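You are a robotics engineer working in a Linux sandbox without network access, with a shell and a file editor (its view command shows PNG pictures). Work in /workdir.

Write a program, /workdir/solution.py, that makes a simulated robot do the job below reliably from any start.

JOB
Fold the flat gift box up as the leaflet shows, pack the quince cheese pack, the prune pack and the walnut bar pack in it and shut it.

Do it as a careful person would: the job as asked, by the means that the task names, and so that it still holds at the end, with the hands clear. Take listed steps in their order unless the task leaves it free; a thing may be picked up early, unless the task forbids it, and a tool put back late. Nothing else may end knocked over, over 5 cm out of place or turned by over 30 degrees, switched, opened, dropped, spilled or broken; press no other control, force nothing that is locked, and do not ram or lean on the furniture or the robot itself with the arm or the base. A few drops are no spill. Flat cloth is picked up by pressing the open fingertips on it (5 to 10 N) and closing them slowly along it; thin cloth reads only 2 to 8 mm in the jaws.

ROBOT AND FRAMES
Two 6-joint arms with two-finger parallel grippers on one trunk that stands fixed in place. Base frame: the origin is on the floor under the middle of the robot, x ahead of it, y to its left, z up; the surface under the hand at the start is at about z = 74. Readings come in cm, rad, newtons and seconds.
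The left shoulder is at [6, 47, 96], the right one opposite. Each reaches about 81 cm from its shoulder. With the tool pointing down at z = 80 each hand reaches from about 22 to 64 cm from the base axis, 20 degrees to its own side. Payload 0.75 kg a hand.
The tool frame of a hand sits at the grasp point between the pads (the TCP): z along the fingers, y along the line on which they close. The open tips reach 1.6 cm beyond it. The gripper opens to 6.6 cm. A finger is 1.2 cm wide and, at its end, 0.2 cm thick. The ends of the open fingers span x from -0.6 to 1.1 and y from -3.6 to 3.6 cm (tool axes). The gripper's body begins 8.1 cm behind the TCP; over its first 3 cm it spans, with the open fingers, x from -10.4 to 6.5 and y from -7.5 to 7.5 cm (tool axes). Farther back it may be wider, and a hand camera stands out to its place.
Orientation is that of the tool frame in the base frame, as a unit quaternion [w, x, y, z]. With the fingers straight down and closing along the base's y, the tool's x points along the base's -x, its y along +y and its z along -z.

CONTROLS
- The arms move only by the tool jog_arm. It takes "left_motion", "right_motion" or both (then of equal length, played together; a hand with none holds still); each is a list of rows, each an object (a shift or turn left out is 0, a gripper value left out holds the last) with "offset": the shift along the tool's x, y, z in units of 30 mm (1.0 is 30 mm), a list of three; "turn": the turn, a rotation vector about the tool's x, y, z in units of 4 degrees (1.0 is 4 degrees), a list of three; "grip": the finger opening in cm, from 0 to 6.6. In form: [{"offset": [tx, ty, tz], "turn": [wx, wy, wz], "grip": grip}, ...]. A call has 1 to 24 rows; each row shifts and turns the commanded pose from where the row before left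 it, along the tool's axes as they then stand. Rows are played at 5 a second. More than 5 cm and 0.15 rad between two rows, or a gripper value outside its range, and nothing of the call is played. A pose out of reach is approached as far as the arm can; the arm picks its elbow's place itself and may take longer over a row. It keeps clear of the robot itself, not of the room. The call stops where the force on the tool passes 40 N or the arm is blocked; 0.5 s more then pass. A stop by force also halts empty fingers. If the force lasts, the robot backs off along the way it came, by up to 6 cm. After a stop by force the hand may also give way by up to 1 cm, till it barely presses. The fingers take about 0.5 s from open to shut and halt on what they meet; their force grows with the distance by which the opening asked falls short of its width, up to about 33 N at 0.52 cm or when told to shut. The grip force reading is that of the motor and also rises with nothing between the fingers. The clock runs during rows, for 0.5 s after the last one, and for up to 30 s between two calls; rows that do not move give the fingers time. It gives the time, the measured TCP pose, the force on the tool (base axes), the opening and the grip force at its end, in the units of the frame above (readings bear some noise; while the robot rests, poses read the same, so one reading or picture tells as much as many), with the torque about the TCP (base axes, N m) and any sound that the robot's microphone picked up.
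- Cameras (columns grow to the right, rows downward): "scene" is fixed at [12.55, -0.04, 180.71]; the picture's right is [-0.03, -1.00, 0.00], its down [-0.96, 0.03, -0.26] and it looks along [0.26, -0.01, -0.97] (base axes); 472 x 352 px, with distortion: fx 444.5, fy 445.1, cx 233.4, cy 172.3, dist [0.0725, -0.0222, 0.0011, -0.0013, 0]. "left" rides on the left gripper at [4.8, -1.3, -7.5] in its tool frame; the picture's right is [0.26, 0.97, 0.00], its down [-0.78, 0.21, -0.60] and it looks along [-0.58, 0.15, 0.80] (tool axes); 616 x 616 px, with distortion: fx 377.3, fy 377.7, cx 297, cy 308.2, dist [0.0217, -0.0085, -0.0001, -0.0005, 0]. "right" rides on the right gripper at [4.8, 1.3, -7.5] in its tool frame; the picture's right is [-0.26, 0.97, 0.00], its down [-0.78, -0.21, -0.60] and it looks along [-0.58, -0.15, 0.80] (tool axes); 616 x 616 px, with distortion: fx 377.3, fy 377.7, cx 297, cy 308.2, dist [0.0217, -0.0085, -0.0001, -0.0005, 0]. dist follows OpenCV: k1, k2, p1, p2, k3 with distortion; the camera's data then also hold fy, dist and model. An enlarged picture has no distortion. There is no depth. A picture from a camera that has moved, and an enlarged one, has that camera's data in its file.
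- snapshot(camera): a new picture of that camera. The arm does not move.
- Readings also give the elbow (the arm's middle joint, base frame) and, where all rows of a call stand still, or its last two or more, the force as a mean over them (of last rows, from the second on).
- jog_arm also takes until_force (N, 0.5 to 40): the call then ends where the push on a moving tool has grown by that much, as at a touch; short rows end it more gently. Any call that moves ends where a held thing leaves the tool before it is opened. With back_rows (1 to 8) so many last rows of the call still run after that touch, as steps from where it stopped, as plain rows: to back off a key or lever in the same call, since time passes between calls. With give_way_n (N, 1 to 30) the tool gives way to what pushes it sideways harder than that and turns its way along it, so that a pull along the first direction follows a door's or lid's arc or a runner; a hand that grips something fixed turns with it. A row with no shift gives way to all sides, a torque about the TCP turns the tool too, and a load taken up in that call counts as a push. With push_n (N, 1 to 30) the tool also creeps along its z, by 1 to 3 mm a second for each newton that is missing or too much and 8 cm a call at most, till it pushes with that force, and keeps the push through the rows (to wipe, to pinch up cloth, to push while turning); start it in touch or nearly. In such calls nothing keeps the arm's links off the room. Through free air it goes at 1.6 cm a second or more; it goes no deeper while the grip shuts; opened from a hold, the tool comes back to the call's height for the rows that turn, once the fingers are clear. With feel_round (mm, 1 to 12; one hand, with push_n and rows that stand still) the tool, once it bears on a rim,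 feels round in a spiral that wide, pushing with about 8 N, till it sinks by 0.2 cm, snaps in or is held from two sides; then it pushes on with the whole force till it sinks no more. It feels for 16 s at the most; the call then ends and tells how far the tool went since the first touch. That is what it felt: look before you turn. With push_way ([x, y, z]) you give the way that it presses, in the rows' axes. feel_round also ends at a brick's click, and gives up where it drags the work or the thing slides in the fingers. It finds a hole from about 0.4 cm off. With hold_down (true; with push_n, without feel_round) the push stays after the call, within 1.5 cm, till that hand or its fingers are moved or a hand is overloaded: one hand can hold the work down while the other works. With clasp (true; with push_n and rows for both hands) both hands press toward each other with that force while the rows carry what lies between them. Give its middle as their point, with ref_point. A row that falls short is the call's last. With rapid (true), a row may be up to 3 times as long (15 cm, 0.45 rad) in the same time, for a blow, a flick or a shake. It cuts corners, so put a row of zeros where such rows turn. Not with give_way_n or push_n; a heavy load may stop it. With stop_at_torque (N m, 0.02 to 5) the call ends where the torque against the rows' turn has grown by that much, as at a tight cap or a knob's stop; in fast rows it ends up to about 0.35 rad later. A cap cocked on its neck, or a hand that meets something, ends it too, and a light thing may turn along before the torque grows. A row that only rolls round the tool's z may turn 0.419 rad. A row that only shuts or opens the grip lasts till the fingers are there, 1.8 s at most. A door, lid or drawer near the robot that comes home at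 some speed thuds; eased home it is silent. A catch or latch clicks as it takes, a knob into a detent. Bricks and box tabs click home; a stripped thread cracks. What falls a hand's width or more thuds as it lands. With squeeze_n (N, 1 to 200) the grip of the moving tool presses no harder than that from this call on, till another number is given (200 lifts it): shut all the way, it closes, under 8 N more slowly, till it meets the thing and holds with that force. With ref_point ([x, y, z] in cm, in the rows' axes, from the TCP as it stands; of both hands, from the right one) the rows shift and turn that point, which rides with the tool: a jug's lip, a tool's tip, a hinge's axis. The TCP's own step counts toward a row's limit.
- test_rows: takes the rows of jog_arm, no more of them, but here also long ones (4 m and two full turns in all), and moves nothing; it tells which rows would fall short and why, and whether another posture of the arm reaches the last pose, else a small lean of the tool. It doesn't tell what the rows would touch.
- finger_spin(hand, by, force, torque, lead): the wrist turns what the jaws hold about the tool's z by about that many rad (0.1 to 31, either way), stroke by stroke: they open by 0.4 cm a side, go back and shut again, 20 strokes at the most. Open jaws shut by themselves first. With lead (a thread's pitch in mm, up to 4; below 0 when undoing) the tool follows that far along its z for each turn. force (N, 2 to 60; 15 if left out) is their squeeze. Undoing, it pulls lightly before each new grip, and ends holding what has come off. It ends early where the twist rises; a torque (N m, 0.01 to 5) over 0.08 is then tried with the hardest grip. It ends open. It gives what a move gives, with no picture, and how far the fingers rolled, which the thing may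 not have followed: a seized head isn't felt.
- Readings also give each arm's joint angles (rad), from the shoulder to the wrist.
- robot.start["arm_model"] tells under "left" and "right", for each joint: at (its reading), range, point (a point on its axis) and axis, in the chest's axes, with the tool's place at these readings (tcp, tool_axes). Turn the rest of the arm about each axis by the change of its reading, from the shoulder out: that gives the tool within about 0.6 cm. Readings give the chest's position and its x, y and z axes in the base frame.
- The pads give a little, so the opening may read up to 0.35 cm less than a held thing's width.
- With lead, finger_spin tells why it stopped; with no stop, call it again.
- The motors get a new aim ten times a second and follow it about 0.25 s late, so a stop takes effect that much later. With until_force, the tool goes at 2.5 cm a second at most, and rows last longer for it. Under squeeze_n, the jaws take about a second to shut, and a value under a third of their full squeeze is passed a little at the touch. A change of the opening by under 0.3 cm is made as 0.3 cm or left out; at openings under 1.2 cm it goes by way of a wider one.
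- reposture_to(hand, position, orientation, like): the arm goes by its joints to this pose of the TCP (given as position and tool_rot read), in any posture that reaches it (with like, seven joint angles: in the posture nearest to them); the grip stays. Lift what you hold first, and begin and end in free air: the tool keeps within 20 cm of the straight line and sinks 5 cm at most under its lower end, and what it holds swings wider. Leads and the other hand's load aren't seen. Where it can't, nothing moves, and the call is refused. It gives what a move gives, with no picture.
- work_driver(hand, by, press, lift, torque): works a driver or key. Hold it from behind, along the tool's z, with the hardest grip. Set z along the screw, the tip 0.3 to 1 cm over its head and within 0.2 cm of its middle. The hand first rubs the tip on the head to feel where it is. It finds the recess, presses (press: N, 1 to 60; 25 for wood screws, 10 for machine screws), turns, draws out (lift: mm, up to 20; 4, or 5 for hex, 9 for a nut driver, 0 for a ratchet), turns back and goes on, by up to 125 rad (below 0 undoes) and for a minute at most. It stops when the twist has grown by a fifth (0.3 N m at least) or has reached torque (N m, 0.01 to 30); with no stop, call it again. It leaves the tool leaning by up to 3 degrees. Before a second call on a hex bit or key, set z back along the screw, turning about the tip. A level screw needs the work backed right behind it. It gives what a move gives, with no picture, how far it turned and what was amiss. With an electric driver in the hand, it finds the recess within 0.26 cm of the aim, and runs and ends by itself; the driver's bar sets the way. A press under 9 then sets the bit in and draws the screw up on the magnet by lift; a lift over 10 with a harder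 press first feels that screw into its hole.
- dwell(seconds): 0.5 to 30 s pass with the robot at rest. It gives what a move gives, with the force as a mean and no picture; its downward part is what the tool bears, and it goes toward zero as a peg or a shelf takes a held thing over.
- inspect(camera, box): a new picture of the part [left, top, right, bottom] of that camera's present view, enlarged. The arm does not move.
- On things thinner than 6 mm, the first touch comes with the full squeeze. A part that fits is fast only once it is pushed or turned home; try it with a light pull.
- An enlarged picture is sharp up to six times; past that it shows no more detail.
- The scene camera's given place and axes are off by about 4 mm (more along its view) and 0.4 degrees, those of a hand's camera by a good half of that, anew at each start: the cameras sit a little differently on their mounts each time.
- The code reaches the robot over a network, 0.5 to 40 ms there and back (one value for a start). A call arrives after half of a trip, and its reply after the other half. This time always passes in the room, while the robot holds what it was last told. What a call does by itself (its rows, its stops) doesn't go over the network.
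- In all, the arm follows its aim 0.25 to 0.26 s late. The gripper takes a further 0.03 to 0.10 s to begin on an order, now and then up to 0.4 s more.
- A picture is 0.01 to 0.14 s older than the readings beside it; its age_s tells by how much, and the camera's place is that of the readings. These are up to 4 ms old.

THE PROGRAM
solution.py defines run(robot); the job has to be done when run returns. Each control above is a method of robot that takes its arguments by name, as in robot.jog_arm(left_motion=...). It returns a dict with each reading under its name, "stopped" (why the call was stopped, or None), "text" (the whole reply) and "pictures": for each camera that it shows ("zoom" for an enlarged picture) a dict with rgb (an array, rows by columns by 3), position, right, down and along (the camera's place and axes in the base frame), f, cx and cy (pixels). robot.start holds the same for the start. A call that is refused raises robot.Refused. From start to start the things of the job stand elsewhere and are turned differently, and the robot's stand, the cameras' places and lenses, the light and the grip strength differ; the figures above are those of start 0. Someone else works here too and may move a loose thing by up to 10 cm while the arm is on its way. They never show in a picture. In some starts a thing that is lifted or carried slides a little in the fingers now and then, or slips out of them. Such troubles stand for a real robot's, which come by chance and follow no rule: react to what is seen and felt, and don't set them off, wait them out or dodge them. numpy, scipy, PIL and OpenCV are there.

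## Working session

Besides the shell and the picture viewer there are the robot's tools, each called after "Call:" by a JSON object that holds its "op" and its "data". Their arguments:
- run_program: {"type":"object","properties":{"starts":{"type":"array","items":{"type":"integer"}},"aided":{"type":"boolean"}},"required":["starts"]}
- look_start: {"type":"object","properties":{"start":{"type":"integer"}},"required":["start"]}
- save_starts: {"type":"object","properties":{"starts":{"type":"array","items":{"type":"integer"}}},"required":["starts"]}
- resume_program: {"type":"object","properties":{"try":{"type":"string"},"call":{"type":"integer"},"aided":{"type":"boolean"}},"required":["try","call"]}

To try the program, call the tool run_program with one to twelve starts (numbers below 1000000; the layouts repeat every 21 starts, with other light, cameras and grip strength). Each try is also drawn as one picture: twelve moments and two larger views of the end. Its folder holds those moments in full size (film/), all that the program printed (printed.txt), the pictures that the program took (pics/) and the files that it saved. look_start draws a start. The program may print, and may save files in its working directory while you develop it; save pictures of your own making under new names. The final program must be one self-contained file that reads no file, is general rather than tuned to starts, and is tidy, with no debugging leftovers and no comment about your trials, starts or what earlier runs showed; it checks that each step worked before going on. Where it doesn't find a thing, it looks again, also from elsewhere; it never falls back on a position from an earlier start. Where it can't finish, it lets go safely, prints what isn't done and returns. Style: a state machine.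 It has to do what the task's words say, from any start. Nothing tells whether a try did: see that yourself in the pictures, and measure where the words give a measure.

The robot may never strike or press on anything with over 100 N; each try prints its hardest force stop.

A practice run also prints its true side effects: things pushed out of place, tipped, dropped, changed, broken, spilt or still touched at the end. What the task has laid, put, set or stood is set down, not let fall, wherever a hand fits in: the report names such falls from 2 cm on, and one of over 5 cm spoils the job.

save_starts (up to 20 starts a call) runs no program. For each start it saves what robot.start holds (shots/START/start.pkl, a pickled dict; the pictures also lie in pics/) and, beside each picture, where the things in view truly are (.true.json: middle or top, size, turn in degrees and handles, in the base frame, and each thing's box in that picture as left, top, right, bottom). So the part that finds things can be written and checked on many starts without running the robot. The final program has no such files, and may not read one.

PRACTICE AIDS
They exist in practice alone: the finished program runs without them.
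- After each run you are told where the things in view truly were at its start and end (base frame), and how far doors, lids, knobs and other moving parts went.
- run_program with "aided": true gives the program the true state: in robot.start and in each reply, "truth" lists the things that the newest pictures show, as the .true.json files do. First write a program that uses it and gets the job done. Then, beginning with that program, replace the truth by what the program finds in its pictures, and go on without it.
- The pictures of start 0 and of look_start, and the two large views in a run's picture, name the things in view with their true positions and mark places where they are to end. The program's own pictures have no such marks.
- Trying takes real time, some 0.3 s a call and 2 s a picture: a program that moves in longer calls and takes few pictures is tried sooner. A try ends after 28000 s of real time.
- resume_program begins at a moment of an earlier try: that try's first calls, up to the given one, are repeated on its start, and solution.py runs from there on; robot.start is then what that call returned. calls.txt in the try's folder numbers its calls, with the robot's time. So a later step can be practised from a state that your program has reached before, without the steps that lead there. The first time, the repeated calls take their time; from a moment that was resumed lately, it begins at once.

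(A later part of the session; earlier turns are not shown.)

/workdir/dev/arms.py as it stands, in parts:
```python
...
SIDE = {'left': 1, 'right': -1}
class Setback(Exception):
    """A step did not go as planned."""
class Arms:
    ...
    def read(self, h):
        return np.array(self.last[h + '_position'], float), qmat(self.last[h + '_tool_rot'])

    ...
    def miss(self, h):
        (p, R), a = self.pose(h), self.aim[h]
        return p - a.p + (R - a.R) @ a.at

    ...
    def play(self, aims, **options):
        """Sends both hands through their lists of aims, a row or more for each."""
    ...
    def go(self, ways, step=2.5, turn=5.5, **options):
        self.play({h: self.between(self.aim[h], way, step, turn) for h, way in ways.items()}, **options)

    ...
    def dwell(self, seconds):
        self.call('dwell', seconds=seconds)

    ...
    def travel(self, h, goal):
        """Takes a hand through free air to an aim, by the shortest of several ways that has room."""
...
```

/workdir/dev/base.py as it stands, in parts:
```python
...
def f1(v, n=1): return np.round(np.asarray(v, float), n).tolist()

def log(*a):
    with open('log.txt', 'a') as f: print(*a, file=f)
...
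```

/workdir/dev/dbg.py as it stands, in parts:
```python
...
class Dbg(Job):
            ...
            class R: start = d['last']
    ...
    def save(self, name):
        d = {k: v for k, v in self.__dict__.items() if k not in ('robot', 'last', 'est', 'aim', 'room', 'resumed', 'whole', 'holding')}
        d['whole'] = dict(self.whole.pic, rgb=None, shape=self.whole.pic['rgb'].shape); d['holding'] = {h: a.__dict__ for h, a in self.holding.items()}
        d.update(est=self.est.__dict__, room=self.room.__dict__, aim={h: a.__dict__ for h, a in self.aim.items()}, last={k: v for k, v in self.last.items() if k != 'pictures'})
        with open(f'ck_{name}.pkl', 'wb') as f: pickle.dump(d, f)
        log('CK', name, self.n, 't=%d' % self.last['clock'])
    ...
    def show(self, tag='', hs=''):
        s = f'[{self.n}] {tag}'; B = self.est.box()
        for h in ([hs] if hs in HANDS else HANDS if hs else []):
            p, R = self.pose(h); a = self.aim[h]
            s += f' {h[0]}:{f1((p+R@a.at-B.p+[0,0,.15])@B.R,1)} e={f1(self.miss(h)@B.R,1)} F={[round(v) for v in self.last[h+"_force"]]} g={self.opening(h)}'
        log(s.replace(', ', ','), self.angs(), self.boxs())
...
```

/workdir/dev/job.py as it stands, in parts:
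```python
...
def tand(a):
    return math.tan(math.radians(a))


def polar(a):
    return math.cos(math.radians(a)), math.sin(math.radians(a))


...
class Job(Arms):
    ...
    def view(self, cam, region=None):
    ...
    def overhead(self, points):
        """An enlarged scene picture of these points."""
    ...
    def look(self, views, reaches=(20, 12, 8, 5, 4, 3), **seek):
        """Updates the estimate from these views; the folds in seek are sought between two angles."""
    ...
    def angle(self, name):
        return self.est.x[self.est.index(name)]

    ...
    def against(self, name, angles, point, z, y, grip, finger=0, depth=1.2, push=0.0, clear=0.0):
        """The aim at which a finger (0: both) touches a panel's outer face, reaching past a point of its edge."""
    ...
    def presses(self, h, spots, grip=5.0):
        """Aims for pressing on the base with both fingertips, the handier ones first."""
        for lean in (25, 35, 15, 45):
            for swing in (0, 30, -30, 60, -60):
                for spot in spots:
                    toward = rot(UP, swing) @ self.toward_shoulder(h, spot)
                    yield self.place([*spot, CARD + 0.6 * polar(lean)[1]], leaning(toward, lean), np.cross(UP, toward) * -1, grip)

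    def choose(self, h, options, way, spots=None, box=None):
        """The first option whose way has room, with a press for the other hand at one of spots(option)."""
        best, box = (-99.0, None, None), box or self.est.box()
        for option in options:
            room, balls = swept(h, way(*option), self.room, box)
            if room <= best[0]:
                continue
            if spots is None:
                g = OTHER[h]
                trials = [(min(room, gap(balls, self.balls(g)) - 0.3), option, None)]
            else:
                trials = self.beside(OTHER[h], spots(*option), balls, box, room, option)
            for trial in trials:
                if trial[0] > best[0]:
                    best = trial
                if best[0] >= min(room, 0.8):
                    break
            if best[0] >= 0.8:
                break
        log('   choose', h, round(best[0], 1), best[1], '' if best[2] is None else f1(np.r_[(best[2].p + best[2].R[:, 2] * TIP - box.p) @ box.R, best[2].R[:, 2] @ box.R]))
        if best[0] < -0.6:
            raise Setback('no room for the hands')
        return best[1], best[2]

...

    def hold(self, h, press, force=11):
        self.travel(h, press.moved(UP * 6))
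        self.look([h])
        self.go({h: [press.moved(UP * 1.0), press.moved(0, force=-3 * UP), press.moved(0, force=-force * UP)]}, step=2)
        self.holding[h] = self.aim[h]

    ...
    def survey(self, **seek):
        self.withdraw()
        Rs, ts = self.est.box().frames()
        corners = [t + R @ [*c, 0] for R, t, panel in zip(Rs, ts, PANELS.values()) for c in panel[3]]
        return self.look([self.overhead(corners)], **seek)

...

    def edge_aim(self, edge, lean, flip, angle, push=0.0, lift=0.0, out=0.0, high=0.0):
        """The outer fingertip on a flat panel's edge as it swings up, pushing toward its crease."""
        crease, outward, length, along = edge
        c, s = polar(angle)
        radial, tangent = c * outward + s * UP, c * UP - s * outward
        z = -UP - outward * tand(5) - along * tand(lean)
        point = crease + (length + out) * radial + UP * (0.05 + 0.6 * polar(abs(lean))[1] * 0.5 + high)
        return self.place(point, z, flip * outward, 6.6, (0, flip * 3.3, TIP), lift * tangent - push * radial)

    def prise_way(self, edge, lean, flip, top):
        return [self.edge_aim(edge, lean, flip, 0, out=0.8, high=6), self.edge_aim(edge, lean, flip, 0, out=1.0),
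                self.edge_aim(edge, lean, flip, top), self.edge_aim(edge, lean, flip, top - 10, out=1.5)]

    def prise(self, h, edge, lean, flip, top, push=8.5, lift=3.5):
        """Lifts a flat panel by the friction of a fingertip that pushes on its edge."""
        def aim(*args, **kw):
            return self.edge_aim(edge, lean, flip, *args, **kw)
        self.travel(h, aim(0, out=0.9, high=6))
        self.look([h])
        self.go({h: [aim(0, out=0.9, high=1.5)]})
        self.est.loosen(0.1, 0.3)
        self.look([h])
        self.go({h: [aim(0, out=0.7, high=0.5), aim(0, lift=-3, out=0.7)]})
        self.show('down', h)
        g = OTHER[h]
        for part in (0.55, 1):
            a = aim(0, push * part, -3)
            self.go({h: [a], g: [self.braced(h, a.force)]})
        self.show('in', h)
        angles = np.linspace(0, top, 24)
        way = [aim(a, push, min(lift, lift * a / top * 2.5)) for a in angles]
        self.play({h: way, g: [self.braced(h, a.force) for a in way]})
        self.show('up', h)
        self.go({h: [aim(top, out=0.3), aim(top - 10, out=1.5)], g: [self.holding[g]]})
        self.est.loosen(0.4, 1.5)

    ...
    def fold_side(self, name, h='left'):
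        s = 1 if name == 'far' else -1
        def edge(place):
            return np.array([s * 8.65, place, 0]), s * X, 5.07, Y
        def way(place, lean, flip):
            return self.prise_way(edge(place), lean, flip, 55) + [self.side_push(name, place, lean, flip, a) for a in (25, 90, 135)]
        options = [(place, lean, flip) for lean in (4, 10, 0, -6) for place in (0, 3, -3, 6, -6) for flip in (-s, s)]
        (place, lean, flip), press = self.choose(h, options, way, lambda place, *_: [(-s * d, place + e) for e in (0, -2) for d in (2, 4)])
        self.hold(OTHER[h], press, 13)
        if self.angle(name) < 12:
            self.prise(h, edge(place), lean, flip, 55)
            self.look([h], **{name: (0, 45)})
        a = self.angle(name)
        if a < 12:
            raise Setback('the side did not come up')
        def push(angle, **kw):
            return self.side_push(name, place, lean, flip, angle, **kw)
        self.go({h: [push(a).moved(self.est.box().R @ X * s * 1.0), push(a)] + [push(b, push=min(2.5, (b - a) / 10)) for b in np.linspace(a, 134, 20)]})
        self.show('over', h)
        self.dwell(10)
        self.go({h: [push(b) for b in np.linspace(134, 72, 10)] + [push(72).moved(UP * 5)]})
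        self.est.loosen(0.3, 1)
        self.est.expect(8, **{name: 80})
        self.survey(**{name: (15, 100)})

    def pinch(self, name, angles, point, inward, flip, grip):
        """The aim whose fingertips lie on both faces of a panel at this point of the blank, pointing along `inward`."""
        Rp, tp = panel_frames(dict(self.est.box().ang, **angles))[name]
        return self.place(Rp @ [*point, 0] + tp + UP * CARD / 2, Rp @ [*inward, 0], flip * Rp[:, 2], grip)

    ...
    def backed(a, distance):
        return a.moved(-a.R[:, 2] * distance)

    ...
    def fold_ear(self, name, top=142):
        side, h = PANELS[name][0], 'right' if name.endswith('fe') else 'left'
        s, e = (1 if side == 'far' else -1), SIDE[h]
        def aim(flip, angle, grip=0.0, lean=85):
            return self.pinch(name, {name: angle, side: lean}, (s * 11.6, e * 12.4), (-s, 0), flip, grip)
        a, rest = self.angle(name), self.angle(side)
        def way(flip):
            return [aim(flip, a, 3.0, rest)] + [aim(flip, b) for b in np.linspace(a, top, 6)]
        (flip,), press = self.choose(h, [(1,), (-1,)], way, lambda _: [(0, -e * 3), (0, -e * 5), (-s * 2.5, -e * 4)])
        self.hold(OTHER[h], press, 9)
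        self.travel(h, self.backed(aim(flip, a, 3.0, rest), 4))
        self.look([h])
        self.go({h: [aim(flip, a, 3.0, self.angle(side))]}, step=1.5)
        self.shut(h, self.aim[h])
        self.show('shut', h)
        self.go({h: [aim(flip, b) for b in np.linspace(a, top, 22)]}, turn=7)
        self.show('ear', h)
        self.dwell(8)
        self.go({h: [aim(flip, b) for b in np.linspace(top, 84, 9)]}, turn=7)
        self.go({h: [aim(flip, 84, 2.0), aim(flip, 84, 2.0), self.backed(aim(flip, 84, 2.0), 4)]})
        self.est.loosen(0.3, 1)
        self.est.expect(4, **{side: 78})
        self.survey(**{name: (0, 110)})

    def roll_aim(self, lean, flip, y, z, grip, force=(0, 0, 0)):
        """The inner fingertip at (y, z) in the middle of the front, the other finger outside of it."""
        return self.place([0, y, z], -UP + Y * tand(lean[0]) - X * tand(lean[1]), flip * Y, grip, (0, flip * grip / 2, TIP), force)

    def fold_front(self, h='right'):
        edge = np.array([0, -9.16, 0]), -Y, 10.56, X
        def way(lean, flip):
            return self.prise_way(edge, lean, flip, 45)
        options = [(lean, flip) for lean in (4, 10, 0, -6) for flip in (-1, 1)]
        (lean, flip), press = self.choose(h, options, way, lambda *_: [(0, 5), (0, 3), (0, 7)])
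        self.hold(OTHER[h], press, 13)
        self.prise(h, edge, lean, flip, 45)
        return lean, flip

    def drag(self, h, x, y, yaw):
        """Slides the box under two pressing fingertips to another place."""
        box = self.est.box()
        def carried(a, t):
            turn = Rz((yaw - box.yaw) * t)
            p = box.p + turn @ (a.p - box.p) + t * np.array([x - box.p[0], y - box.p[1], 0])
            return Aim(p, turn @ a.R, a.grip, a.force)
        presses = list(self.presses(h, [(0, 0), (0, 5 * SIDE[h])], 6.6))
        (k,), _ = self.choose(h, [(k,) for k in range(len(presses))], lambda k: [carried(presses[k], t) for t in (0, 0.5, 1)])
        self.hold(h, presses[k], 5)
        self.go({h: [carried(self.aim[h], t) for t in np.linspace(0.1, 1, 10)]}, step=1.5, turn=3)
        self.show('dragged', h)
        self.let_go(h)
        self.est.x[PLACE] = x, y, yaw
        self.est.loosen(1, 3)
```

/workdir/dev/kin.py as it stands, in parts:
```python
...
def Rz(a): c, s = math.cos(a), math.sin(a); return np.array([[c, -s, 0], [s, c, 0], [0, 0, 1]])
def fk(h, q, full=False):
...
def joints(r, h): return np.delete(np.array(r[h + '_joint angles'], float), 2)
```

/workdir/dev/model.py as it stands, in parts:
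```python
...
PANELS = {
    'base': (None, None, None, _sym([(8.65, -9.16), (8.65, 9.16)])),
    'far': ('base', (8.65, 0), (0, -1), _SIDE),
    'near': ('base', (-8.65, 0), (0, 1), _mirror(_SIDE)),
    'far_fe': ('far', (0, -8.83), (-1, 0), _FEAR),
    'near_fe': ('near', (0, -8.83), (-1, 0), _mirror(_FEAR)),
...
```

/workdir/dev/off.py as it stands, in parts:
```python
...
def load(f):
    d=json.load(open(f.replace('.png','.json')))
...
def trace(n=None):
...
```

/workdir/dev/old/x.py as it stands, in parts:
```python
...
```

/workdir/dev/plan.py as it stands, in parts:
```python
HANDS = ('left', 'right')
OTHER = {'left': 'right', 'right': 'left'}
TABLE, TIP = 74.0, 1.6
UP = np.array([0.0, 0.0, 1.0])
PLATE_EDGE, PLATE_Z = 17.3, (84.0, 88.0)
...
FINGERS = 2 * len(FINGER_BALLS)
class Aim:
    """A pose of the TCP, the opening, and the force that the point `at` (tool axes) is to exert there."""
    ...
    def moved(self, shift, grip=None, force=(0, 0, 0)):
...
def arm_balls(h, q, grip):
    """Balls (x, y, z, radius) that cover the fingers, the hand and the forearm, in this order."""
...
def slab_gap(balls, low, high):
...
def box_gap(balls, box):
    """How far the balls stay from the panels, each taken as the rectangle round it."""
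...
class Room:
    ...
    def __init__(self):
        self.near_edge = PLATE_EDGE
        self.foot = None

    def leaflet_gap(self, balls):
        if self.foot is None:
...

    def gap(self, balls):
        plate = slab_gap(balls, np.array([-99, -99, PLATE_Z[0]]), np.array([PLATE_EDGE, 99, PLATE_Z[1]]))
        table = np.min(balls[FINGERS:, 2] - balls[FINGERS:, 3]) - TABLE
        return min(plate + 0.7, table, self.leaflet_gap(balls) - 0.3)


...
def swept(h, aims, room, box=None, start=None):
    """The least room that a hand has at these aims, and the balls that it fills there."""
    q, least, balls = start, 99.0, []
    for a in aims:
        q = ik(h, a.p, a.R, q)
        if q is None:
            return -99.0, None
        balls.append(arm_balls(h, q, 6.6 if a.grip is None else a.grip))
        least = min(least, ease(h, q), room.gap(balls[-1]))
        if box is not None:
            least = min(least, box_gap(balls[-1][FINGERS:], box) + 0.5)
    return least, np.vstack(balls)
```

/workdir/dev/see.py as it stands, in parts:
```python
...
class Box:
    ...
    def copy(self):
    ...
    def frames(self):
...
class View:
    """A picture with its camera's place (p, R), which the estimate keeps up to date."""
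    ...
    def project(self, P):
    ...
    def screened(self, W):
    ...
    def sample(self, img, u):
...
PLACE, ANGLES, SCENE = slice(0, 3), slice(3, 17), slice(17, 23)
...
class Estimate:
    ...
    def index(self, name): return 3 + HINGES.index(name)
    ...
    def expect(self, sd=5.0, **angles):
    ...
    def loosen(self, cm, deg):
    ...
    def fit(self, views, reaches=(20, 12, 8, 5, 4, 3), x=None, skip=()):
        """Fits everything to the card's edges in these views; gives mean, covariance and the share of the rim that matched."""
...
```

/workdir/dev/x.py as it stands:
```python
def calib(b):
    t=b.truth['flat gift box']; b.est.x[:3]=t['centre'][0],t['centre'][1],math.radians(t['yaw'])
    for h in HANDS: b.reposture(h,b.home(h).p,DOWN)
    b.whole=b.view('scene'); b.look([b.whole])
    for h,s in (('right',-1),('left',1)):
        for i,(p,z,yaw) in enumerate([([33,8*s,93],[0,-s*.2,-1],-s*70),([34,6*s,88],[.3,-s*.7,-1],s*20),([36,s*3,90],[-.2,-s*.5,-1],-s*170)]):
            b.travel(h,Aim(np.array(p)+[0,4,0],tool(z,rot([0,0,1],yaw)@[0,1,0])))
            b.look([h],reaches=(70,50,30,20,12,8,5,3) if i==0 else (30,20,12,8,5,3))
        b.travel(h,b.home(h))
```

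```bash
cd /workdir/dev; python3 - <<'EOF'
s=open('job.py').read()
a=s.index('    def choose'); b=s.index('    def hold(')
s=s[:a]+'''    def choose(self, h, options, way, spots=None, enough=1.0, least=-9.0):
        """The room of the first option whose way has enough, the option, and a press for the other hand at one of the spots."""
        best, box = (least, None, None), self.est.box()
        for option in options:
            room, balls = swept(h, way(*option), self.room, box)
            if room <= best[0]:
                continue
            for left, press in [(room, None)] if spots is None else self.beside(OTHER[h], spots(*option), balls, box):
                if min(room, left) > best[0]:
                    best = min(room, left), option, press
                if best[0] >= min(room, enough):
                    break
            if best[0] >= enough:
                break
        return best

    def beside(self, g, spots, balls, box):
        for press in self.presses(g, spots):
            own, filled = swept(g, [press, press.moved(UP * 6)], self.room, box)
            if filled is not None:
                shanks = np.delete(filled[:FINGERS], [0, FINGERS // 2], 0)
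                yield min(own, gap(balls, filled) - 0.3, box_gap(shanks, box) + 0.6), press

    def corners(self):
        Rs, ts = self.est.box().frames()
        return np.array([t + R @ [*c, 0] for R, t, panel in zip(Rs, ts, PANELS.values()) for c in panel[3]])

    def stands_well(self):
        """Whether the box is clear of the leaflet and the robot, with its base on the table."""
        corners = self.corners()
        return self.room.box_gap(corners) > 1.5 and corners[:4, 0].min() > self.room.near_edge - 1

    def arrange(self, wish, h, options, way, spots=None, fit=lambda: True):
        """Chooses an option and a press; where the hands have no room, first slides the box to a place near the wish."""
        for attempt in range(4):
            room, option, press = self.choose(h, options, way, spots)
            log('   choose', h, round(room, 1), option, '' if press is None else f1(np.r_[(press.p + press.R[:, 2] * TIP - self.est.box().p) @ self.est.box().R, press.R[:, 2] @ self.est.box().R]))
            if room >= 0.6 - 0.4 * attempt and fit():
                return option, press
            here, best = self.est.x[PLACE].copy(), (-0.5, None)
            for place in self.room.places(wish):
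                self.est.x[PLACE] = place
                if self.stands_well() and fit():
                    room = self.choose(h, options, way, spots, 1.5, best[0] + 0.1)
                    if room[1] is not None:
                        best = room[0], place
                    if best[0] >= 1.5:
                        break
            self.est.x[PLACE] = here
            log('   place', best)
            if best[1] is None:
                break
            self.drag(*best[1])
        raise Setback('no room for the hands')

'''+s[b:]
s=s.replace('''        Rs, ts = self.est.box().frames()
        corners = [t + R @ [*c, 0] for R, t, panel in zip(Rs, ts, PANELS.values()) for c in panel[3]]
        return self.look([self.overhead(corners)], **seek)''','''        return self.look([self.overhead(self.corners())], **seek)''')
s=s.replace("(place, lean, flip), press = self.choose(h, options,","(place, lean, flip), press = self.arrange((35 if s > 0 else 40, 4), h, options,")
s=s.replace("(flip,), press = self.choose(h, [(1,), (-1,)]","(flip,), press = self.arrange((34 if s > 0 else 38, 4), h, [(1,), (-1,)]")
s=s.replace("(lean, flip), press = self.choose(h, options, way, lambda *_: [(0, 5)","(lean, flip), press = self.arrange((35, 4), h, options, way, lambda *_: [(0, 5)")
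s=s.replace('''        def aim(flip, angle, grip=0.0, lean=85):
            return self.pinch(name, {name: angle, side: lean}, (s * 11.6, e * 12.4), (-s, 0), flip, grip)
        a, rest = self.angle(name), self.angle(side)
        def way(flip):
            return [aim(flip, a, 3.0, rest)] + [aim(flip, b) for b in np.linspace(a, top, 6)]
''','''        def aim(flip, angle, grip=0.0, lean=86):
            return self.pinch(name, {name: angle, side: lean}, (s * 11.6, e * 12.4), (-s, 0), flip, grip)
        def astride(flip):
            upright, leant = aim(flip, a, 3.0), aim(flip, a, 3.0, self.angle(side))
            return upright.moved(leant.p - upright.p)
        def way(flip):
            return [astride(flip)] + [aim(flip, b) for b in np.linspace(a, top, 6)]
        a = self.angle(name)
''')
s=s.replace('''self.backed(aim(flip, a, 3.0, rest), 4))
        self.look([h])
        self.go({h: [aim(flip, a, 3.0, self.angle(side))]}, step=1.5)''','''self.backed(astride(flip), 4))
        self.look([h])
        self.go({h: [astride(flip)]}, step=1.5)''')
a=s.index('    def drag(')
s=s[:a]+'''    def drag(self, x, y, yaw):
        """Slides the box under two pressing fingertips to another place."""
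        box = self.est.box()
        def carried(a, t):
            turn = Rz((yaw - box.yaw) * t)
            p = box.p + turn @ (a.p - box.p) + t * np.array([x - box.p[0], y - box.p[1], 0])
            return Aim(p, turn @ a.R, a.grip, a.force)
        best = -0.6, None, None
        for h in sorted(HANDS, key=lambda h: -SIDE[h] * (y + box.p[1])):
            for press in self.presses(h, [(0, 0), (0, 3 * SIDE[h])], 6.6):
                room, filled = swept(h, [press], self.room, box)
                if filled is not None and best[0] < 1:
                    shanks = np.delete(filled[:FINGERS], [0, FINGERS // 2], 0)
                    room = min(room, box_gap(shanks, box) + 0.6, swept(h, [carried(press, t) for t in (0.5, 1)], self.room)[0])
                    best = max(best, (room, h, press), key=lambda b: b[0])
        _, h, press = best
        if h is None:
            raise Setback('neither hand can slide the box')
        self.hold(h, press, 5)
        way = [carried(self.aim[h], t) for t in np.linspace(0.1, 1, 10)]
        self.go({h: way}, step=1.5, turn=3)
        self.go({h: [way[-1].moved(-self.miss(h) * [1, 1, 0], force=way[-1].force)]})
        self.show('dragged', h)
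        self.aim[h] = Aim(way[-1].p, way[-1].R, press.grip, way[-1].force)
        self.est.x[PLACE] = x, y, yaw
        self.est.loosen(1, 3)
        self.survey(reaches=(40, 30, 20, 12, 8, 5, 3))
'''
open('job.py','w').write(s)
s=open('plan.py').read()
s=s.replace('''    def gap(self, balls):
        plate =''','''    def box_gap(self, corners):
        points = np.column_stack([corners, np.zeros(len(corners))])
        return min(self.leaflet_gap(points), slab_gap(points, np.array([-99, -99, PLATE_Z[0]]), np.array([PLATE_EDGE, 99, PLATE_Z[1]])))

    def places(self, wish):
        """Places (x, y, yaw) for the box, those nearest to the wish first."""
        grid = [(x, y, yaw) for x in np.arange(30, 46, 1.0) for y in np.arange(self.least_y, 13, 2.0) for yaw in range(-15, 16, 5)]
        grid.sort(key=lambda p: math.hypot(p[0] - wish[0], (p[1] - wish[1]) / 1.5, p[2] / 4))
        return [(x, y, math.radians(yaw)) for x, y, yaw in grid]

    def gap(self, balls):
        plate =''').replace("        self.foot = None\n","        self.foot = None\n        self.least_y = 2.0\n")
open('plan.py','w').write(s)
EOF
cat > e1.py <<'EOF'
CHEAT=True
def run(robot):
    b = Dbg(robot); b.room.least_y=4.0
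    for n in ('near_fe','far_fe'):
        b.fold_ear(n); b.save(n)
    h='right'
    edge = np.array([0, -14.93, 0]), -Y, 4.79, X
EOF
./mk x.py e1.py 23 near_be
```

```text
resume 023_start5 call 103
```

Call:
{"op": "resume_program", "data": {"try": "023_start5", "call": 103, "aided": true}}

```text
start 5: the program ran to its end; ended at 375 s after 47 calls; force stops 0; side effects: none; picture: runs/024_start5/film.png
truly, at the start (base frame, cm): flat gift box middle [33.8, 5.1, 74.1], turned -8.0 degrees; quince cheese pack middle [29.9, -26.1, 75.1], turned -164.0 degrees; flat gift box inside top [33.8, 5.3, 74.3], turned -8.0 degrees; prune pack middle [32.3, -41.4, 75.1], turned -73.0 degrees; walnut bar pack middle [42.2, -21.0, 75.0], turned 80.0 degrees; flat gift box front wall middle [32.1, -6.5, 74.1], turned to -0.0 degrees (shut 90.0, open 0.0); flat gift box wall top middle [31.7, -9.3, 74.1], turned to -0.0 degrees (shut 90.0, open 0.0); flat gift box left front ear middle [21.0, -4.9, 74.1], turned to -0.0 degrees (shut 90.0, open 0.0); flat gift box left side middle [22.6, 6.7, 74.1], turned to 0.0 degrees (shut 90.0, open 0.0); flat gift box inner wall middle [31.3, -12.1, 74.1], turned to 0.0 degrees (shut 90.0, open 0.0); flat gift box right front ear middle [43.2, -8.1, 74.1], turned to -0.0 degrees (shut 90.0, open 0.0); flat gift box right side middle [44.9, 3.6, 74.1], turned to 0.0 degrees (shut 90.0, open 0.0); flat gift box back wall middle [35.4, 16.8, 74.1], turned to -0.0 degrees (shut 90.0, open 0.0); flat gift box left back ear middle [24.3, 18.3, 74.1], turned to 0.0 degrees (shut 90.0, open 0.0); flat gift box right back ear middle [46.5, 15.1, 74.1], turned to 0.0 degrees (shut 90.0, open 0.0); flat gift box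 lid middle [37.0, 27.9, 74.1], turned to 0.0 degrees (shut 90.0, open 0.0)
truly, at the end (base frame, cm): flat gift box middle [34.3, 4.5, 74.2], turned -6.0 degrees; quince cheese pack middle [29.9, -26.1, 75.1], turned -164.0 degrees; flat gift box inside top [34.4, 4.6, 74.3], turned -6.0 degrees; prune pack middle [32.3, -41.4, 75.1], turned -73.0 degrees; walnut bar pack middle [42.2, -21.0, 75.0], turned 80.0 degrees; flat gift box lid flap middle [37.9, 38.0, 74.2], turned to 0.0 degrees (shut 90.0, open 0.0); flat gift box lid middle [36.8, 27.3, 74.2], turned to -0.2 degrees (shut 90.0, open 0.0); flat gift box left lid wing middle [26.7, 28.7, 74.2], turned to 0.2 degrees (shut 90.0, open 0.0); flat gift box right lid wing middle [47.0, 26.5, 74.2], turned to 0.0 degrees (shut 90.0, open 0.0); flat gift box left back ear middle [28.8, 14.3, 77.3], turned to 83.2 degrees (shut 90.0, open 0.0); flat gift box back wall middle [35.6, 16.1, 74.2], turned to 0.2 degrees (shut 90.0, open 0.0); flat gift box right back ear middle [41.7, 12.9, 77.2], turned to 83.6 degrees (shut 90.0, open 0.0); flat gift box inner wall middle [32.5, -12.9, 74.2], turned to -0.0 degrees (shut 90.0, open 0.0); flat gift box wall top middle [32.8, -10.1, 74.1], turned to 0.0 degrees (shut 90.0, open 0.0); flat gift box right front ear middle [39.7, -5.5, 77.2], turned to 79.1 degrees (shut 90.0, open 0.0); flat gift box front wall middle [33.1, -7.2, 74.2], turned to -0.0 degrees (shut 90.0, open 0.0)
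truly, parts that move: flat gift box front wall turns from 90 (shut) to 0 (open) degrees: -0 at the start, -0 to 0.3 on the way, -0 at the end; flat gift box wall top turns from 90 (shut) to 0 (open) degrees: -0 at the start, -0 to -0 on the way, 0 at the end; flat gift box left front ear turns from 90 (shut) to 0 (open) degrees: -0 at the start, -0.2 to 142.5 on the way, 83.9 at the end; flat gift box left side turns from 90 (shut) to 0 (open) degrees: 0 at the start, 0 to 85.8 on the way, 75.9 at the end; flat gift box inner wall turns from 90 (shut) to 0 (open) degrees: 0 at the start, 0 to 0 on the way, -0 at the end; flat gift box right front ear turns from 90 (shut) to 0 (open) degrees: -0 at the start, -7.5 to 138 on the way, 79.1 at the end; flat gift box right side turns from 90 (shut) to 0 (open) degrees: 0 at the start, 0 to 86 on the way, 78.1 at the end; flat gift box back wall turns from 90 (shut) to 0 (open) degrees: -0 at the start, -0.2 to 0.2 on the way, 0.2 at the end
```

```bash
cd /workdir/dev; ./l
```

```text
   choose right 0.5 (1,) [2.5, 4.0, 0.5, -0.2, -0.6, -0.8]
   place (np.float64(1.4253254688635286), (np.float64(41.0), np.float64(8.0), -0.2617993877991494))
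[105] look l 0.59 58 d=[-0.3,-0.6,-0.5]   
[108] dragged l:[2.2,-1.5,0.6] e=[0.2,0.7,-0.0] F=[-9,9,14] g=6.59  box=41.4,8.8,-5
[111] look s 0.89 357 d=[-0.4,-0.7,0.0]   box=41.5,8.7,-5
   choose right 1.1 (-1,) [2.5, 4.0, 0.4, -0.1, -0.4, -0.9]
[113] look l 0.71 57 d=[-0.4,-0.6,0.1]   
[116] look r 0.22 16 d=[-0.4,-0.6,0.1]   
[118] shut r:[-8.9,-12.4,3.0] e=[0.7,-0.0,0.0] F=[1,0,3] g=0.18 near=84 
[119] ear r:[-6.6,-6.0,3.2] e=[0.1,-0.0,-0.1] F=[-2,-5,2] g=0.18 near_fe=142 near=86 box=41.5,8.6,-5
[127] look s 0.82 376 d=[-0.3,-0.6,0.1] WRONG {near_fe: 39/84} near_fe?=84 near=78 box=41.4,8.7,-5
CK near_fe 127 t=320
   choose right -9.0 None 
   place (np.float64(1.5630295180571248), (np.float64(32.0), np.float64(4.0), 0.08726646259971647))
[129] look l 0.22 15 d=[-0.3,-0.6,0.1]   
[132] dragged l:[-8.6,-4.8,0.6] e=[1.3,1.1,0.1] F=[0,12,16] g=6.59 far=77 box=34.4,4.5,-6
[135] look s 0.13 52 d=[-1.6,-0.4,7.3]   box=34.3,4.4,-7
   choose right 1.2 (1,) [-2.5, 4.0, 0.3, 0.0, -0.3, -1.0]
[137] look l 0.22 17 d=[-1.6,-0.4,7.2]   
[140] look r 0.08 3 d=[-1.6,-0.4,7.2]  near=76 
[142] shut r:[9.2,-12.4,2.9] e=[-0.3,0.0,-0.1] F=[-6,-6,6] g=0.18 far_fe=-8 far=84 
[143] ear r:[8.1,-7.8,3.1] e=[1.4,-1.7,-0.1] F=[-13,-23,4] g=0.18 far_fe=138 far=86 box=34.5,4.6,-5
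[150] look s 0.16 67 d=[-1.6,-0.5,5.5] WRONG {far_fe: 51/79} far_fe=79 far?=78 box=34.3,4.5,-6
CK far_fe 150 t=374
```

```bash
cd /workdir/dev; cat >> see.py <<'EOF'


CELL = 0.5
MAP_LOW, MAP_SHAPE = np.array([5.0, -70.0]), (160, 290)


def plan_points(z):
    """The cells of the table's map as points at this height; rows run along x, columns along y."""
    i, j = np.indices(MAP_SHAPE)
    return np.column_stack([MAP_LOW[0] + CELL * i.ravel(), MAP_LOW[1] + CELL * j.ravel(), np.full(i.size, z)])


def plan_view(view, z):
    """The picture's colours on the table's map, and which cells are in sight."""
    P = plan_points(z)
    u = view.project(P)
    seen = (u > 1).all(1) & (u < [view.w - 2, view.h - 2]).all(1) & ~view.screened(P)
    return view.sample(view.pic['rgb'], u.reshape(*MAP_SHAPE, 2)).astype(np.float32), seen.reshape(MAP_SHAPE)


def find_box(view, box, turns):
    """The place (x, y, yaw) at which the box's outline best parts card from table, and how well it does, up to 1."""
    rgb, seen = plan_view(view, box.p[2])
    warm = np.log((rgb[..., 0] + 6) / (rgb[..., 2] + 6))
    card = ((warm > 0.25) * 1.0 - (warm < -0.1)) * seen
    half, best = 84, (-1e9, None)
    padded = np.pad(card.astype(np.float32), half)
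    for turn in turns:
        turned = box.copy()
        turned.R = Rz(box.yaw + math.radians(turn))
        shape = np.zeros((2 * half + 1,) * 2, np.uint8)
        for R, t, panel in zip(*turned.frames(), PANELS.values()):
            P = np.array([t + R @ [*c, 0] for c in panel[3]])
            P = view.p + (P - view.p) * ((box.p[2] - view.p[2]) / (P[:, 2] - view.p[2]))[:, None]
            cv2.fillPoly(shape, [np.round(((P - box.p)[:, 1::-1] / CELL + half) * 16).astype(np.int32)], 1, shift=4)
        kernel = np.ones((7, 7), np.uint8)
        weights = 0.15 * shape + (shape - cv2.erode(shape, kernel)) - (cv2.dilate(shape, kernel) - shape).astype(float)
        score = cv2.matchTemplate(padded, weights.astype(np.float32), cv2.TM_CCORR) / np.abs(weights).sum()
        i, j = np.unravel_index(score.argmax(), score.shape)
        best = max(best, (score[i, j], (*(MAP_LOW + CELL * np.array([i, j])), turned.yaw)))
    return best[1], best[0]
EOF
cat > /tmp/t.py <<'EOF'
exec(open('/workdir/dev/off.py').read())
import time
T={t[0]:t for t in trace(19)}
for n in (71,72):
    r=T[n][2]; print('gap',gap(arm_balls('left',joints(r,'left'),3.6),arm_balls('right',joints(r,'right'),5)))
def startview(n):
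    st=pickle.load(open(f'/workdir/shots/{n}/start.pkl','rb')); v=View(st['pictures']['scene'],'scene')
    B=[]
    for h in HANDS:
        q=joints(st,h); pts=fk(h,q,True)[3]; B+=[arm_balls(h,q,6.6)]+[[[*(pts[1]+t*(pts[2]-pts[1])),4.5]] for t in np.linspace(0,1,7)]
    v.screens=np.vstack(B); return v,json.load(open(f'/workdir/shots/{n}/pics/000_scene.true.json'))
for n in range(21):
    v,tr=startview(n); tr=tr if isinstance(tr,list) else tr['things']
    t={x['name']:x for x in tr}; t0=time.time()
    p,s=find_box(v,Box(38,8,0),range(-40,41,2)); c=t.get('flat gift box')
    print(n,f1([p[0],p[1],math.degrees(p[2])]),round(float(s),2),c and (c['centre'][:2],c['yaw']),[(k[0],x['centre'][:2],x['yaw']) for k,x in t.items() if k.endswith('pack')])
EOF
python3 /tmp/t.py
```

```text
gap 0.11115657235809895
gap 0.12571306672674787
0 [38.5, 10.5, 8.0] 0.55 ([38.2, 10.6], 9.0) [('q', [41.9, -20.7], -172.0), ('p', [57.0, -29.3], -85.0), ('w', [33.6, -25.4], -78.0)]
1 [32.5, 11.0, -22.0] 0.51 ([32.6, 11.4], -22.0) [('q', [25.2, -10.7], -13.0), ('p', [47.1, -12.9], -25.0), ('w', [43.2, -27.1], 34.0)]
2 [33.0, 3.5, 10.0] 0.31 ([32.3, 3.9], 11.0) [('q', [26.3, -44.6], 72.0), ('p', [30.3, -29.4], -116.0), ('w', [43.8, -42.8], -3.0)]
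3 [40.0, 5.0, -28.0] 0.64 ([39.6, 4.9], -27.0) [('q', [40.3, -20.4], -167.0), ('p', [28.4, -23.5], -88.0), ('w', [48.8, -29.6], -5.0)]
4 [33.5, 16.0, -26.0] 0.48 ([33.0, 15.4], -26.0) [('q', [25.8, -31.3], 14.0), ('p', [28.7, -18.6], -90.0), ('w', [42.6, -15.8], -29.0)]
5 [33.5, 4.0, -8.0] 0.62 ([33.8, 5.1], -8.0) [('q', [29.9, -26.1], -164.0), ('p', [32.3, -41.4], -73.0), ('w', [42.2, -21.0], 80.0)]
6 [40.0, 9.0, -20.0] 0.64 ([40.5, 8.1], -19.0) [('q', [38.3, -21.9], 1.0), ('p', [40.8, -35.4], 69.0), ('w', [52.0, -18.3], -28.0)]
7 [25.5, 9.0, -10.0] 0.53 ([26.2, 8.6], -11.0) [('q', [26.8, -17.3], 14.0), ('p', [30.2, -28.1], -146.0), ('w', [44.7, -28.8], -144.0)]
8 [42.0, 15.5, 18.0] 0.61 ([41.7, 14.9], 19.0) [('q', [51.5, -31.0], -104.0), ('p', [39.8, -31.9], -149.0), ('w', [44.9, -17.0], 144.0)]
9 [46.5, 9.0, -14.0] 0.68 ([46.2, 8.3], -14.0) [('q', [35.4, -18.5], -65.0), ('p', [41.1, -34.3], -165.0), ('w', [49.0, -23.1], 125.0)]
10 [44.5, -1.0, 18.0] 0.56 ([43.8, -0.8], 18.0) [('q', [26.1, -21.6], 92.0), ('p', [38.3, -33.3], 83.0), ('w', [52.8, -30.9], -129.0)]
11 [35.5, 10.0, -28.0] 0.58 ([35.4, 10.3], -28.0) [('q', [26.6, -18.5], -26.0), ('p', [56.6, -30.6], 46.0), ('w', [43.4, -16.1], 82.0)]
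12 [45.5, 9.5, 18.0] 0.84 ([44.8, 9.1], 17.0) [('q', [26.4, -35.2], -54.0), ('p', [46.2, -30.2], -14.0), ('w', [25.2, -8.9], -92.0)]
13 [35.5, 22.0, -10.0] 0.38 ([34.7, 21.3], -9.0) [('q', [26.4, -19.4], 146.0), ('p', [37.3, -14.6], -95.0), ('w', [54.0, -13.6], 131.0)]
14 [39.5, 8.5, 18.0] 0.54 ([39.3, 8.3], 17.0) [('q', [27.4, -14.0], -124.0), ('p', [29.5, -43.2], 66.0), ('w', [36.3, -29.9], 30.0)]
15 [44.5, 8.5, 12.0] 0.62 ([43.8, 8.0], 11.0) [('q', [25.9, -15.4], -45.0), ('p', [28.5, -35.7], 92.0), ('w', [56.9, -24.0], 30.0)]
16 [51.5, 20.5, -10.0] 0.73 ([50.8, 21.3], -9.0) [('q', [40.8, -30.9], -174.0), ('p', [41.0, -13.5], 131.0), ('w', [57.1, -10.8], 104.0)]
17 [37.5, 17.0, -12.0] 0.66 ([37.3, 17.4], -12.0) [('q', [50.9, -29.9], 108.0), ('p', [44.9, -6.6], -62.0), ('w', [33.0, -20.3], 159.0)]
18 [37.0, 9.5, 2.0] 0.88 ([36.9, 8.2], 2.0) [('q', [35.8, -31.6], -73.0), ('p', [28.4, -18.6], -156.0), ('w', [44.8, -29.8], -92.0)]
19 [32.5, 0.5, -8.0] 0.73 ([33.7, 0.7], -8.0) [('q', [36.8, -26.0], 161.0), ('p', [25.8, -24.1], 44.0), ('w', [55.1, -28.4], -42.0)]
20 [40.5, 5.5, -24.0] 0.64 ([40.3, 4.9], -25.0) [('q', [48.0, -30.5], 119.0), ('p', [27.6, -31.6], -82.0), ('w', [38.8, -40.8], 23.0)]
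```

```bash
cd /workdir/dev; python3 - <<'EOF'
s=open('job.py').read()
a=s.index('    def roll_aim')
s=s[:a]+'''    def raise_front(self, h='right'):
        edge = np.array([0, -14.93, 0]), -Y, 4.79, X
        def held(flip, front, grip=0.0):
            return self.pinch('inner', {'front': front, 'top': 0, 'inner': 55 * (1 - front / 92)}, (0, -17.9), (0, 1), flip, grip)
        def way(flip):
            return self.prise_way(edge, 0, flip, 58, 25) + [held(-flip, a) for a in (0, 45, 92)]
        (flip,), press = self.arrange((35, 4), h, [(1,), (-1,)], way, lambda _: [(0, 3), (0, 5), (0, 1)])
        self.hold(OTHER[h], press, 13)
        self.prise(h, edge, 0, flip, 58, 25, push=7.5)
        self.est.expect(3, front=0, top=0)
        self.look([h], inner=(0, 50))
        shut = held(-flip, 0)
        under = shut.moved(-shut.R[:, 1] * flip * 1.35, 3.0)
        low = self.place([0, -20.0, 0.7], shut.R[:, 2] @ self.est.box().R, shut.R[:, 1] @ self.est.box().R, 3.0, (0, flip * 1.5, TIP))
        self.go({h: [low.moved(self.est.box().R @ [0, -1.0, 1.0]), low, under]}, step=1)
        self.show('under', h)
        self.play({h: [shut.moved(-shut.R[:, 1] * flip * (g / 2 - 0.15), g) for g in (2.2, 1.3)]})
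        self.shut(h, shut)
        self.show('shut', h)
        self.go({h: [held(-flip, a) for a in np.linspace(0, 92, 20)]})
        self.show('front up', h)
        self.view('left')
        self.dwell(5)
        self.go({h: [held(-flip, a) for a in np.linspace(92, 60, 5)] + [held(-flip, 60, 3.0)] * 2 + [self.backed(held(-flip, 60, 3.0), 4)]})
        self.est.loosen(0.3, 1)
        self.est.expect(8, front=50, top=0, inner=5)
        self.survey(front=(0, 90))

    def roll_front(self, h='right'):
        def tip(flip, y, z, grip, force=(0, 0, 0)):
            return self.place([0, y, z], -UP, flip * Y, grip, (0, flip * grip / 2, TIP), force)
        def behind(flip, front, clear=0.0):
            angles = {n: self.angle(n) for n in ('top', 'inner')}
            return self.against('inner', dict(angles, front=front), (0, -19.72), -UP, flip * Y, 6.0, flip, 1.3, clear=clear)
        def over(flip, bend):
            c, s = polar(bend)
            y, z = -8.85 + 3.7 * s - 0.3 * c - 0.02 * max(0, 22 - bend), 5.3 + 3.7 * c + 0.3 * s
            return tip(flip, y, z, np.interp(bend, [90, 135], [6.0, 3.6]), 2.5 * np.array([0, c, -s]))
        def squeeze(flip, grip):
            return self.place([0, np.interp(grip, [1.0, 3.6], [-8.85, -7.8]), np.interp(grip, [1.0, 3.6], [2.0, 2.9])], -UP, flip * Y, grip)
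        def way(flip):
            return [behind(flip, self.angle('front'), 1.5)] + [over(flip, b) for b in (0, 90, 135)]
        (flip,), press = self.arrange((35, 4), h, [(1,), (-1,)], way, lambda _: [(0, 3), (0, 5), (0, 1)])
        self.hold(OTHER[h], press, 12)
        a = self.angle('front')
        self.travel(h, behind(flip, a, 1.5).moved(UP * 3))
        self.look([h])
        self.go({h: [behind(flip, a, 1.5)] + [behind(flip, b) for b in np.linspace(a, 90, 10)]})
        self.show('upright', h)
        for bends in ((0, 45), (45, 90), (90, 135)):
            self.go({h: [over(flip, b) for b in np.linspace(*bends, 8)]})
            self.show('bend', h)
            self.view('left')
        for g in (2.8, 2.0, 1.3, 0):
            self.play({h: [squeeze(flip, g)] * 3})
            self.show('squeeze', h)
        self.view('left')
        self.go({h: [squeeze(flip, 1.0).moved(0, 3.0)] * 2 + [squeeze(flip, 1.0).moved(UP * 6, 3.0)]})
        self.est.loosen(0.3, 1)
        self.est.expect(3, front=90, top=90, inner=90, far=88, near=88, far_fe=90, near_fe=90)
        self.survey()

    def drag(self, x, y, yaw):
        """Slides the box under pressing fingertips to another place; it takes both hands to turn it."""
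        box = self.est.box()
        def carried(a, t):
            turn = Rz((yaw - box.yaw) * t)
            p = box.p + turn @ (a.p - box.p) + t * np.array([x - box.p[0], y - box.p[1], 0])
            return Aim(p, turn @ a.R, a.grip, a.force)
        def handiest(h, spots):
            best = 0.0, None
            for press in self.presses(h, spots):
                room, filled = swept(h, [press], self.room, box)
                if filled is not None and best[0] < 1:
                    shanks = np.delete(filled[:FINGERS], [0, FINGERS // 2], 0)
                    room = min(room, box_gap(shanks, box) + 0.6, swept(h, [carried(press, t) for t in (0.5, 1)], self.room)[0])
                    best = max(best, (room, press), key=lambda b: b[0])
            return best[1]
        lid_flat = abs(self.angle('back')) + abs(self.angle('lid')) < 8
        presses = {'right': handiest('right', [(0, -3), (-3, -3)]), 'left': handiest('left', [(0, 22), (-3, 22)]) if lid_flat else None}
        if None in presses.values():
            yaw = box.yaw
            presses = next(({h: a} for h in HANDS if (a := handiest(h, [(0, 0), (-3, 3 * SIDE[h])]))), None)
            if presses is None:
                raise Setback('neither hand can slide the box')
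        for h, press in presses.items():
            self.hold(h, press, 5)
        ways = {h: [carried(self.aim[h], t) for t in np.linspace(0, 1, 21)] for h in presses}
        self.play(ways)
        self.play({h: [way[-1].moved(-self.miss(h) * [1, 1, 0], force=way[-1].force)] for h, way in ways.items()})
        self.show('dragged', 'both')
        self.aim.update({h: way[-1] for h, way in ways.items()})
        self.est.x[PLACE] = x, y, yaw
        self.est.loosen(1, 3)
        self.survey()
'''
s=s.replace("def edge_aim(self, edge, lean, flip, angle,","def edge_aim(self, edge, lean, flip, tilt, angle,").replace("outward * tand(5)","outward * tand(tilt)")
a=s.index('    def prise_way'); b=s.index('        self.travel(h, aim(0, out=0.9, high=6))')
s=s[:a]+'''    def prise_way(self, edge, lean, flip, top, tilt=5):
        def aim(*args, **kw):
            return self.edge_aim(edge, lean, flip, tilt, *args, **kw)
        return [aim(0, out=0.8, high=6), aim(0, out=1.0), aim(top), aim(top - 10, out=1.5)]

    def prise(self, h, edge, lean, flip, top, tilt=5, push=8.5, lift=3.5):
        """Lifts a flat panel by the friction of a fingertip that pushes on its edge."""
        def aim(*args, **kw):
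            return self.edge_aim(edge, lean, flip, tilt, *args, **kw)
'''+s[b:]
s=s.replace('''        return self.look([self.overhead(self.corners())], **seek)''','''        zoom, before = self.overhead(self.corners()), (self.est.x.copy(), self.est.C.copy())
        if self.look([zoom], **seek) < 0.4:
            self.est.x, self.est.C = before
            self.find(range(-30, 31, 2))
            self.look([self.overhead(self.corners())], **seek)

    def find(self, turns):
        self.whole = self.view('scene')
        place, score = find_box(self.whole, self.est.box(), turns)
        log('   find', f1(place, 2), round(float(score), 2))
        if score < 0.25:
            raise Setback('the box is not in sight')
        self.est.x[PLACE] = place
        self.est.loosen(1, 2)''')
s=s.replace("yield min(own, gap(balls, filled) - 0.3, box_gap(shanks, box) + 0.6), press","yield min(own, gap(balls, filled) + 0.2, box_gap(shanks, box) + 1.2), press")
s=s.replace("        self.est.expect(4, **{side: 78})\n        self.survey(**{name: (0, 110)})","        self.est.expect(3, **{side: 78, name: 83})\n        self.survey()")
open('job.py','w').write(s)
s=open('plan.py').read()
s=s.replace("box_gap(balls[-1][FINGERS:], box) + 0.5","box_gap(balls[-1][FINGERS:], box) + 1.2")
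open('plan.py','w').write(s)
EOF
cat > e1.py <<'EOF'
CHEAT=True
def run(robot):
    b = Dbg(robot); b.room.least_y=4.0
    b.survey(); b.drag(35,5,0); b.save('d3')
    b.raise_front(); b.save('front')
    b.roll_front(); b.save('rolled')
EOF
./mk x.py e1.py 24 far_fe
```

```text
resume 024_start5 call 150
```

Call:
{"op": "resume_program", "data": {"try": "024_start5", "call": 150, "aided": true}}

```text
start 5: the program ran to its end; ended at 478 s after 62 calls; force stops 0; side effects: none; picture: runs/025_start5/film.png
truly, at the start (base frame, cm): flat gift box middle [33.8, 5.1, 74.1], turned -8.0 degrees; quince cheese pack middle [29.9, -26.1, 75.1], turned -164.0 degrees; flat gift box inside top [33.8, 5.3, 74.3], turned -8.0 degrees; prune pack middle [32.3, -41.4, 75.1], turned -73.0 degrees; walnut bar pack middle [42.2, -21.0, 75.0], turned 80.0 degrees; flat gift box front wall middle [32.1, -6.5, 74.1], turned to -0.0 degrees (shut 90.0, open 0.0); flat gift box wall top middle [31.7, -9.3, 74.1], turned to -0.0 degrees (shut 90.0, open 0.0); flat gift box left front ear middle [21.0, -4.9, 74.1], turned to -0.0 degrees (shut 90.0, open 0.0); flat gift box left side middle [22.6, 6.7, 74.1], turned to 0.0 degrees (shut 90.0, open 0.0); flat gift box inner wall middle [31.3, -12.1, 74.1], turned to 0.0 degrees (shut 90.0, open 0.0); flat gift box right front ear middle [43.2, -8.1, 74.1], turned to -0.0 degrees (shut 90.0, open 0.0); flat gift box right side middle [44.9, 3.6, 74.1], turned to 0.0 degrees (shut 90.0, open 0.0); flat gift box back wall middle [35.4, 16.8, 74.1], turned to -0.0 degrees (shut 90.0, open 0.0); flat gift box left back ear middle [24.3, 18.3, 74.1], turned to 0.0 degrees (shut 90.0, open 0.0); flat gift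 box right back ear middle [46.5, 15.1, 74.1], turned to 0.0 degrees (shut 90.0, open 0.0); flat gift box lid middle [37.0, 27.9, 74.1], turned to 0.0 degrees (shut 90.0, open 0.0)
truly, at the end (base frame, cm): flat gift box middle [35.4, 5.7, 74.1], turned -1.0 degrees; quince cheese pack middle [29.9, -26.1, 75.1], turned -164.0 degrees; flat gift box inside top [35.4, 5.8, 74.3], turned -1.0 degrees; prune pack middle [32.3, -41.4, 75.1], turned -73.0 degrees; walnut bar pack middle [42.2, -21.0, 75.0], turned 80.0 degrees; flat gift box lid flap middle [35.9, 39.3, 74.2], turned to 0.0 degrees (shut 90.0, open 0.0); flat gift box lid middle [35.7, 28.6, 74.2], turned to -0.1 degrees (shut 90.0, open 0.0); flat gift box left lid wing middle [25.5, 29.1, 74.2], turned to 0.2 degrees (shut 90.0, open 0.0); flat gift box right lid wing middle [45.9, 28.8, 74.2], turned to 0.1 degrees (shut 90.0, open 0.0); flat gift box left back ear middle [29.1, 14.9, 77.2], turned to 83.1 degrees (shut 90.0, open 0.0); flat gift box back wall middle [35.5, 17.4, 74.2], turned to 0.1 degrees (shut 90.0, open 0.0); flat gift box right back ear middle [41.9, 14.7, 77.2], turned to 83.6 degrees (shut 90.0, open 0.0); flat gift box inner wall middle [35.2, -6.1, 81.0], turned to 59.0 degrees (shut 90.0, open 0.0); flat gift box front wall middle [35.2, -5.1, 76.2], turned to 51.6 degrees (shut 90.0, open 0.0); flat gift box left side middle [26.2, 5.8, 76.7], turned to 77.9 degrees (shut 90.0, open 0.0); flat gift box left front ear middle [28.9, -3.3, 77.3], turned to 84.3 degrees (shut 90.0, open 0.0)
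truly, parts that move: flat gift box front wall turns from 90 (shut) to 0 (open) degrees: -0 at the start, -0 to 91.1 on the way, 51.6 at the end; flat gift box wall top turns from 90 (shut) to 0 (open) degrees: -0 at the start, -1.4 to 13 on the way, 2.3 at the end; flat gift box left front ear turns from 90 (shut) to 0 (open) degrees: -0 at the start, -0.2 to 142.5 on the way, 84.3 at the end; flat gift box left side turns from 90 (shut) to 0 (open) degrees: 0 at the start, 0 to 85.8 on the way, 77.9 at the end; flat gift box inner wall turns from 90 (shut) to 0 (open) degrees: 0 at the start, 0 to 107.4 on the way, 59 at the end; flat gift box right front ear turns from 90 (shut) to 0 (open) degrees: -0 at the start, -7.5 to 138 on the way, 81.5 at the end; flat gift box right side turns from 90 (shut) to 0 (open) degrees: 0 at the start, 0 to 86 on the way, 78 at the end; flat gift box back wall turns from 90 (shut) to 0 (open) degrees: -0 at the start, -0 to 0.3 on the way, 0.1 at the end
```

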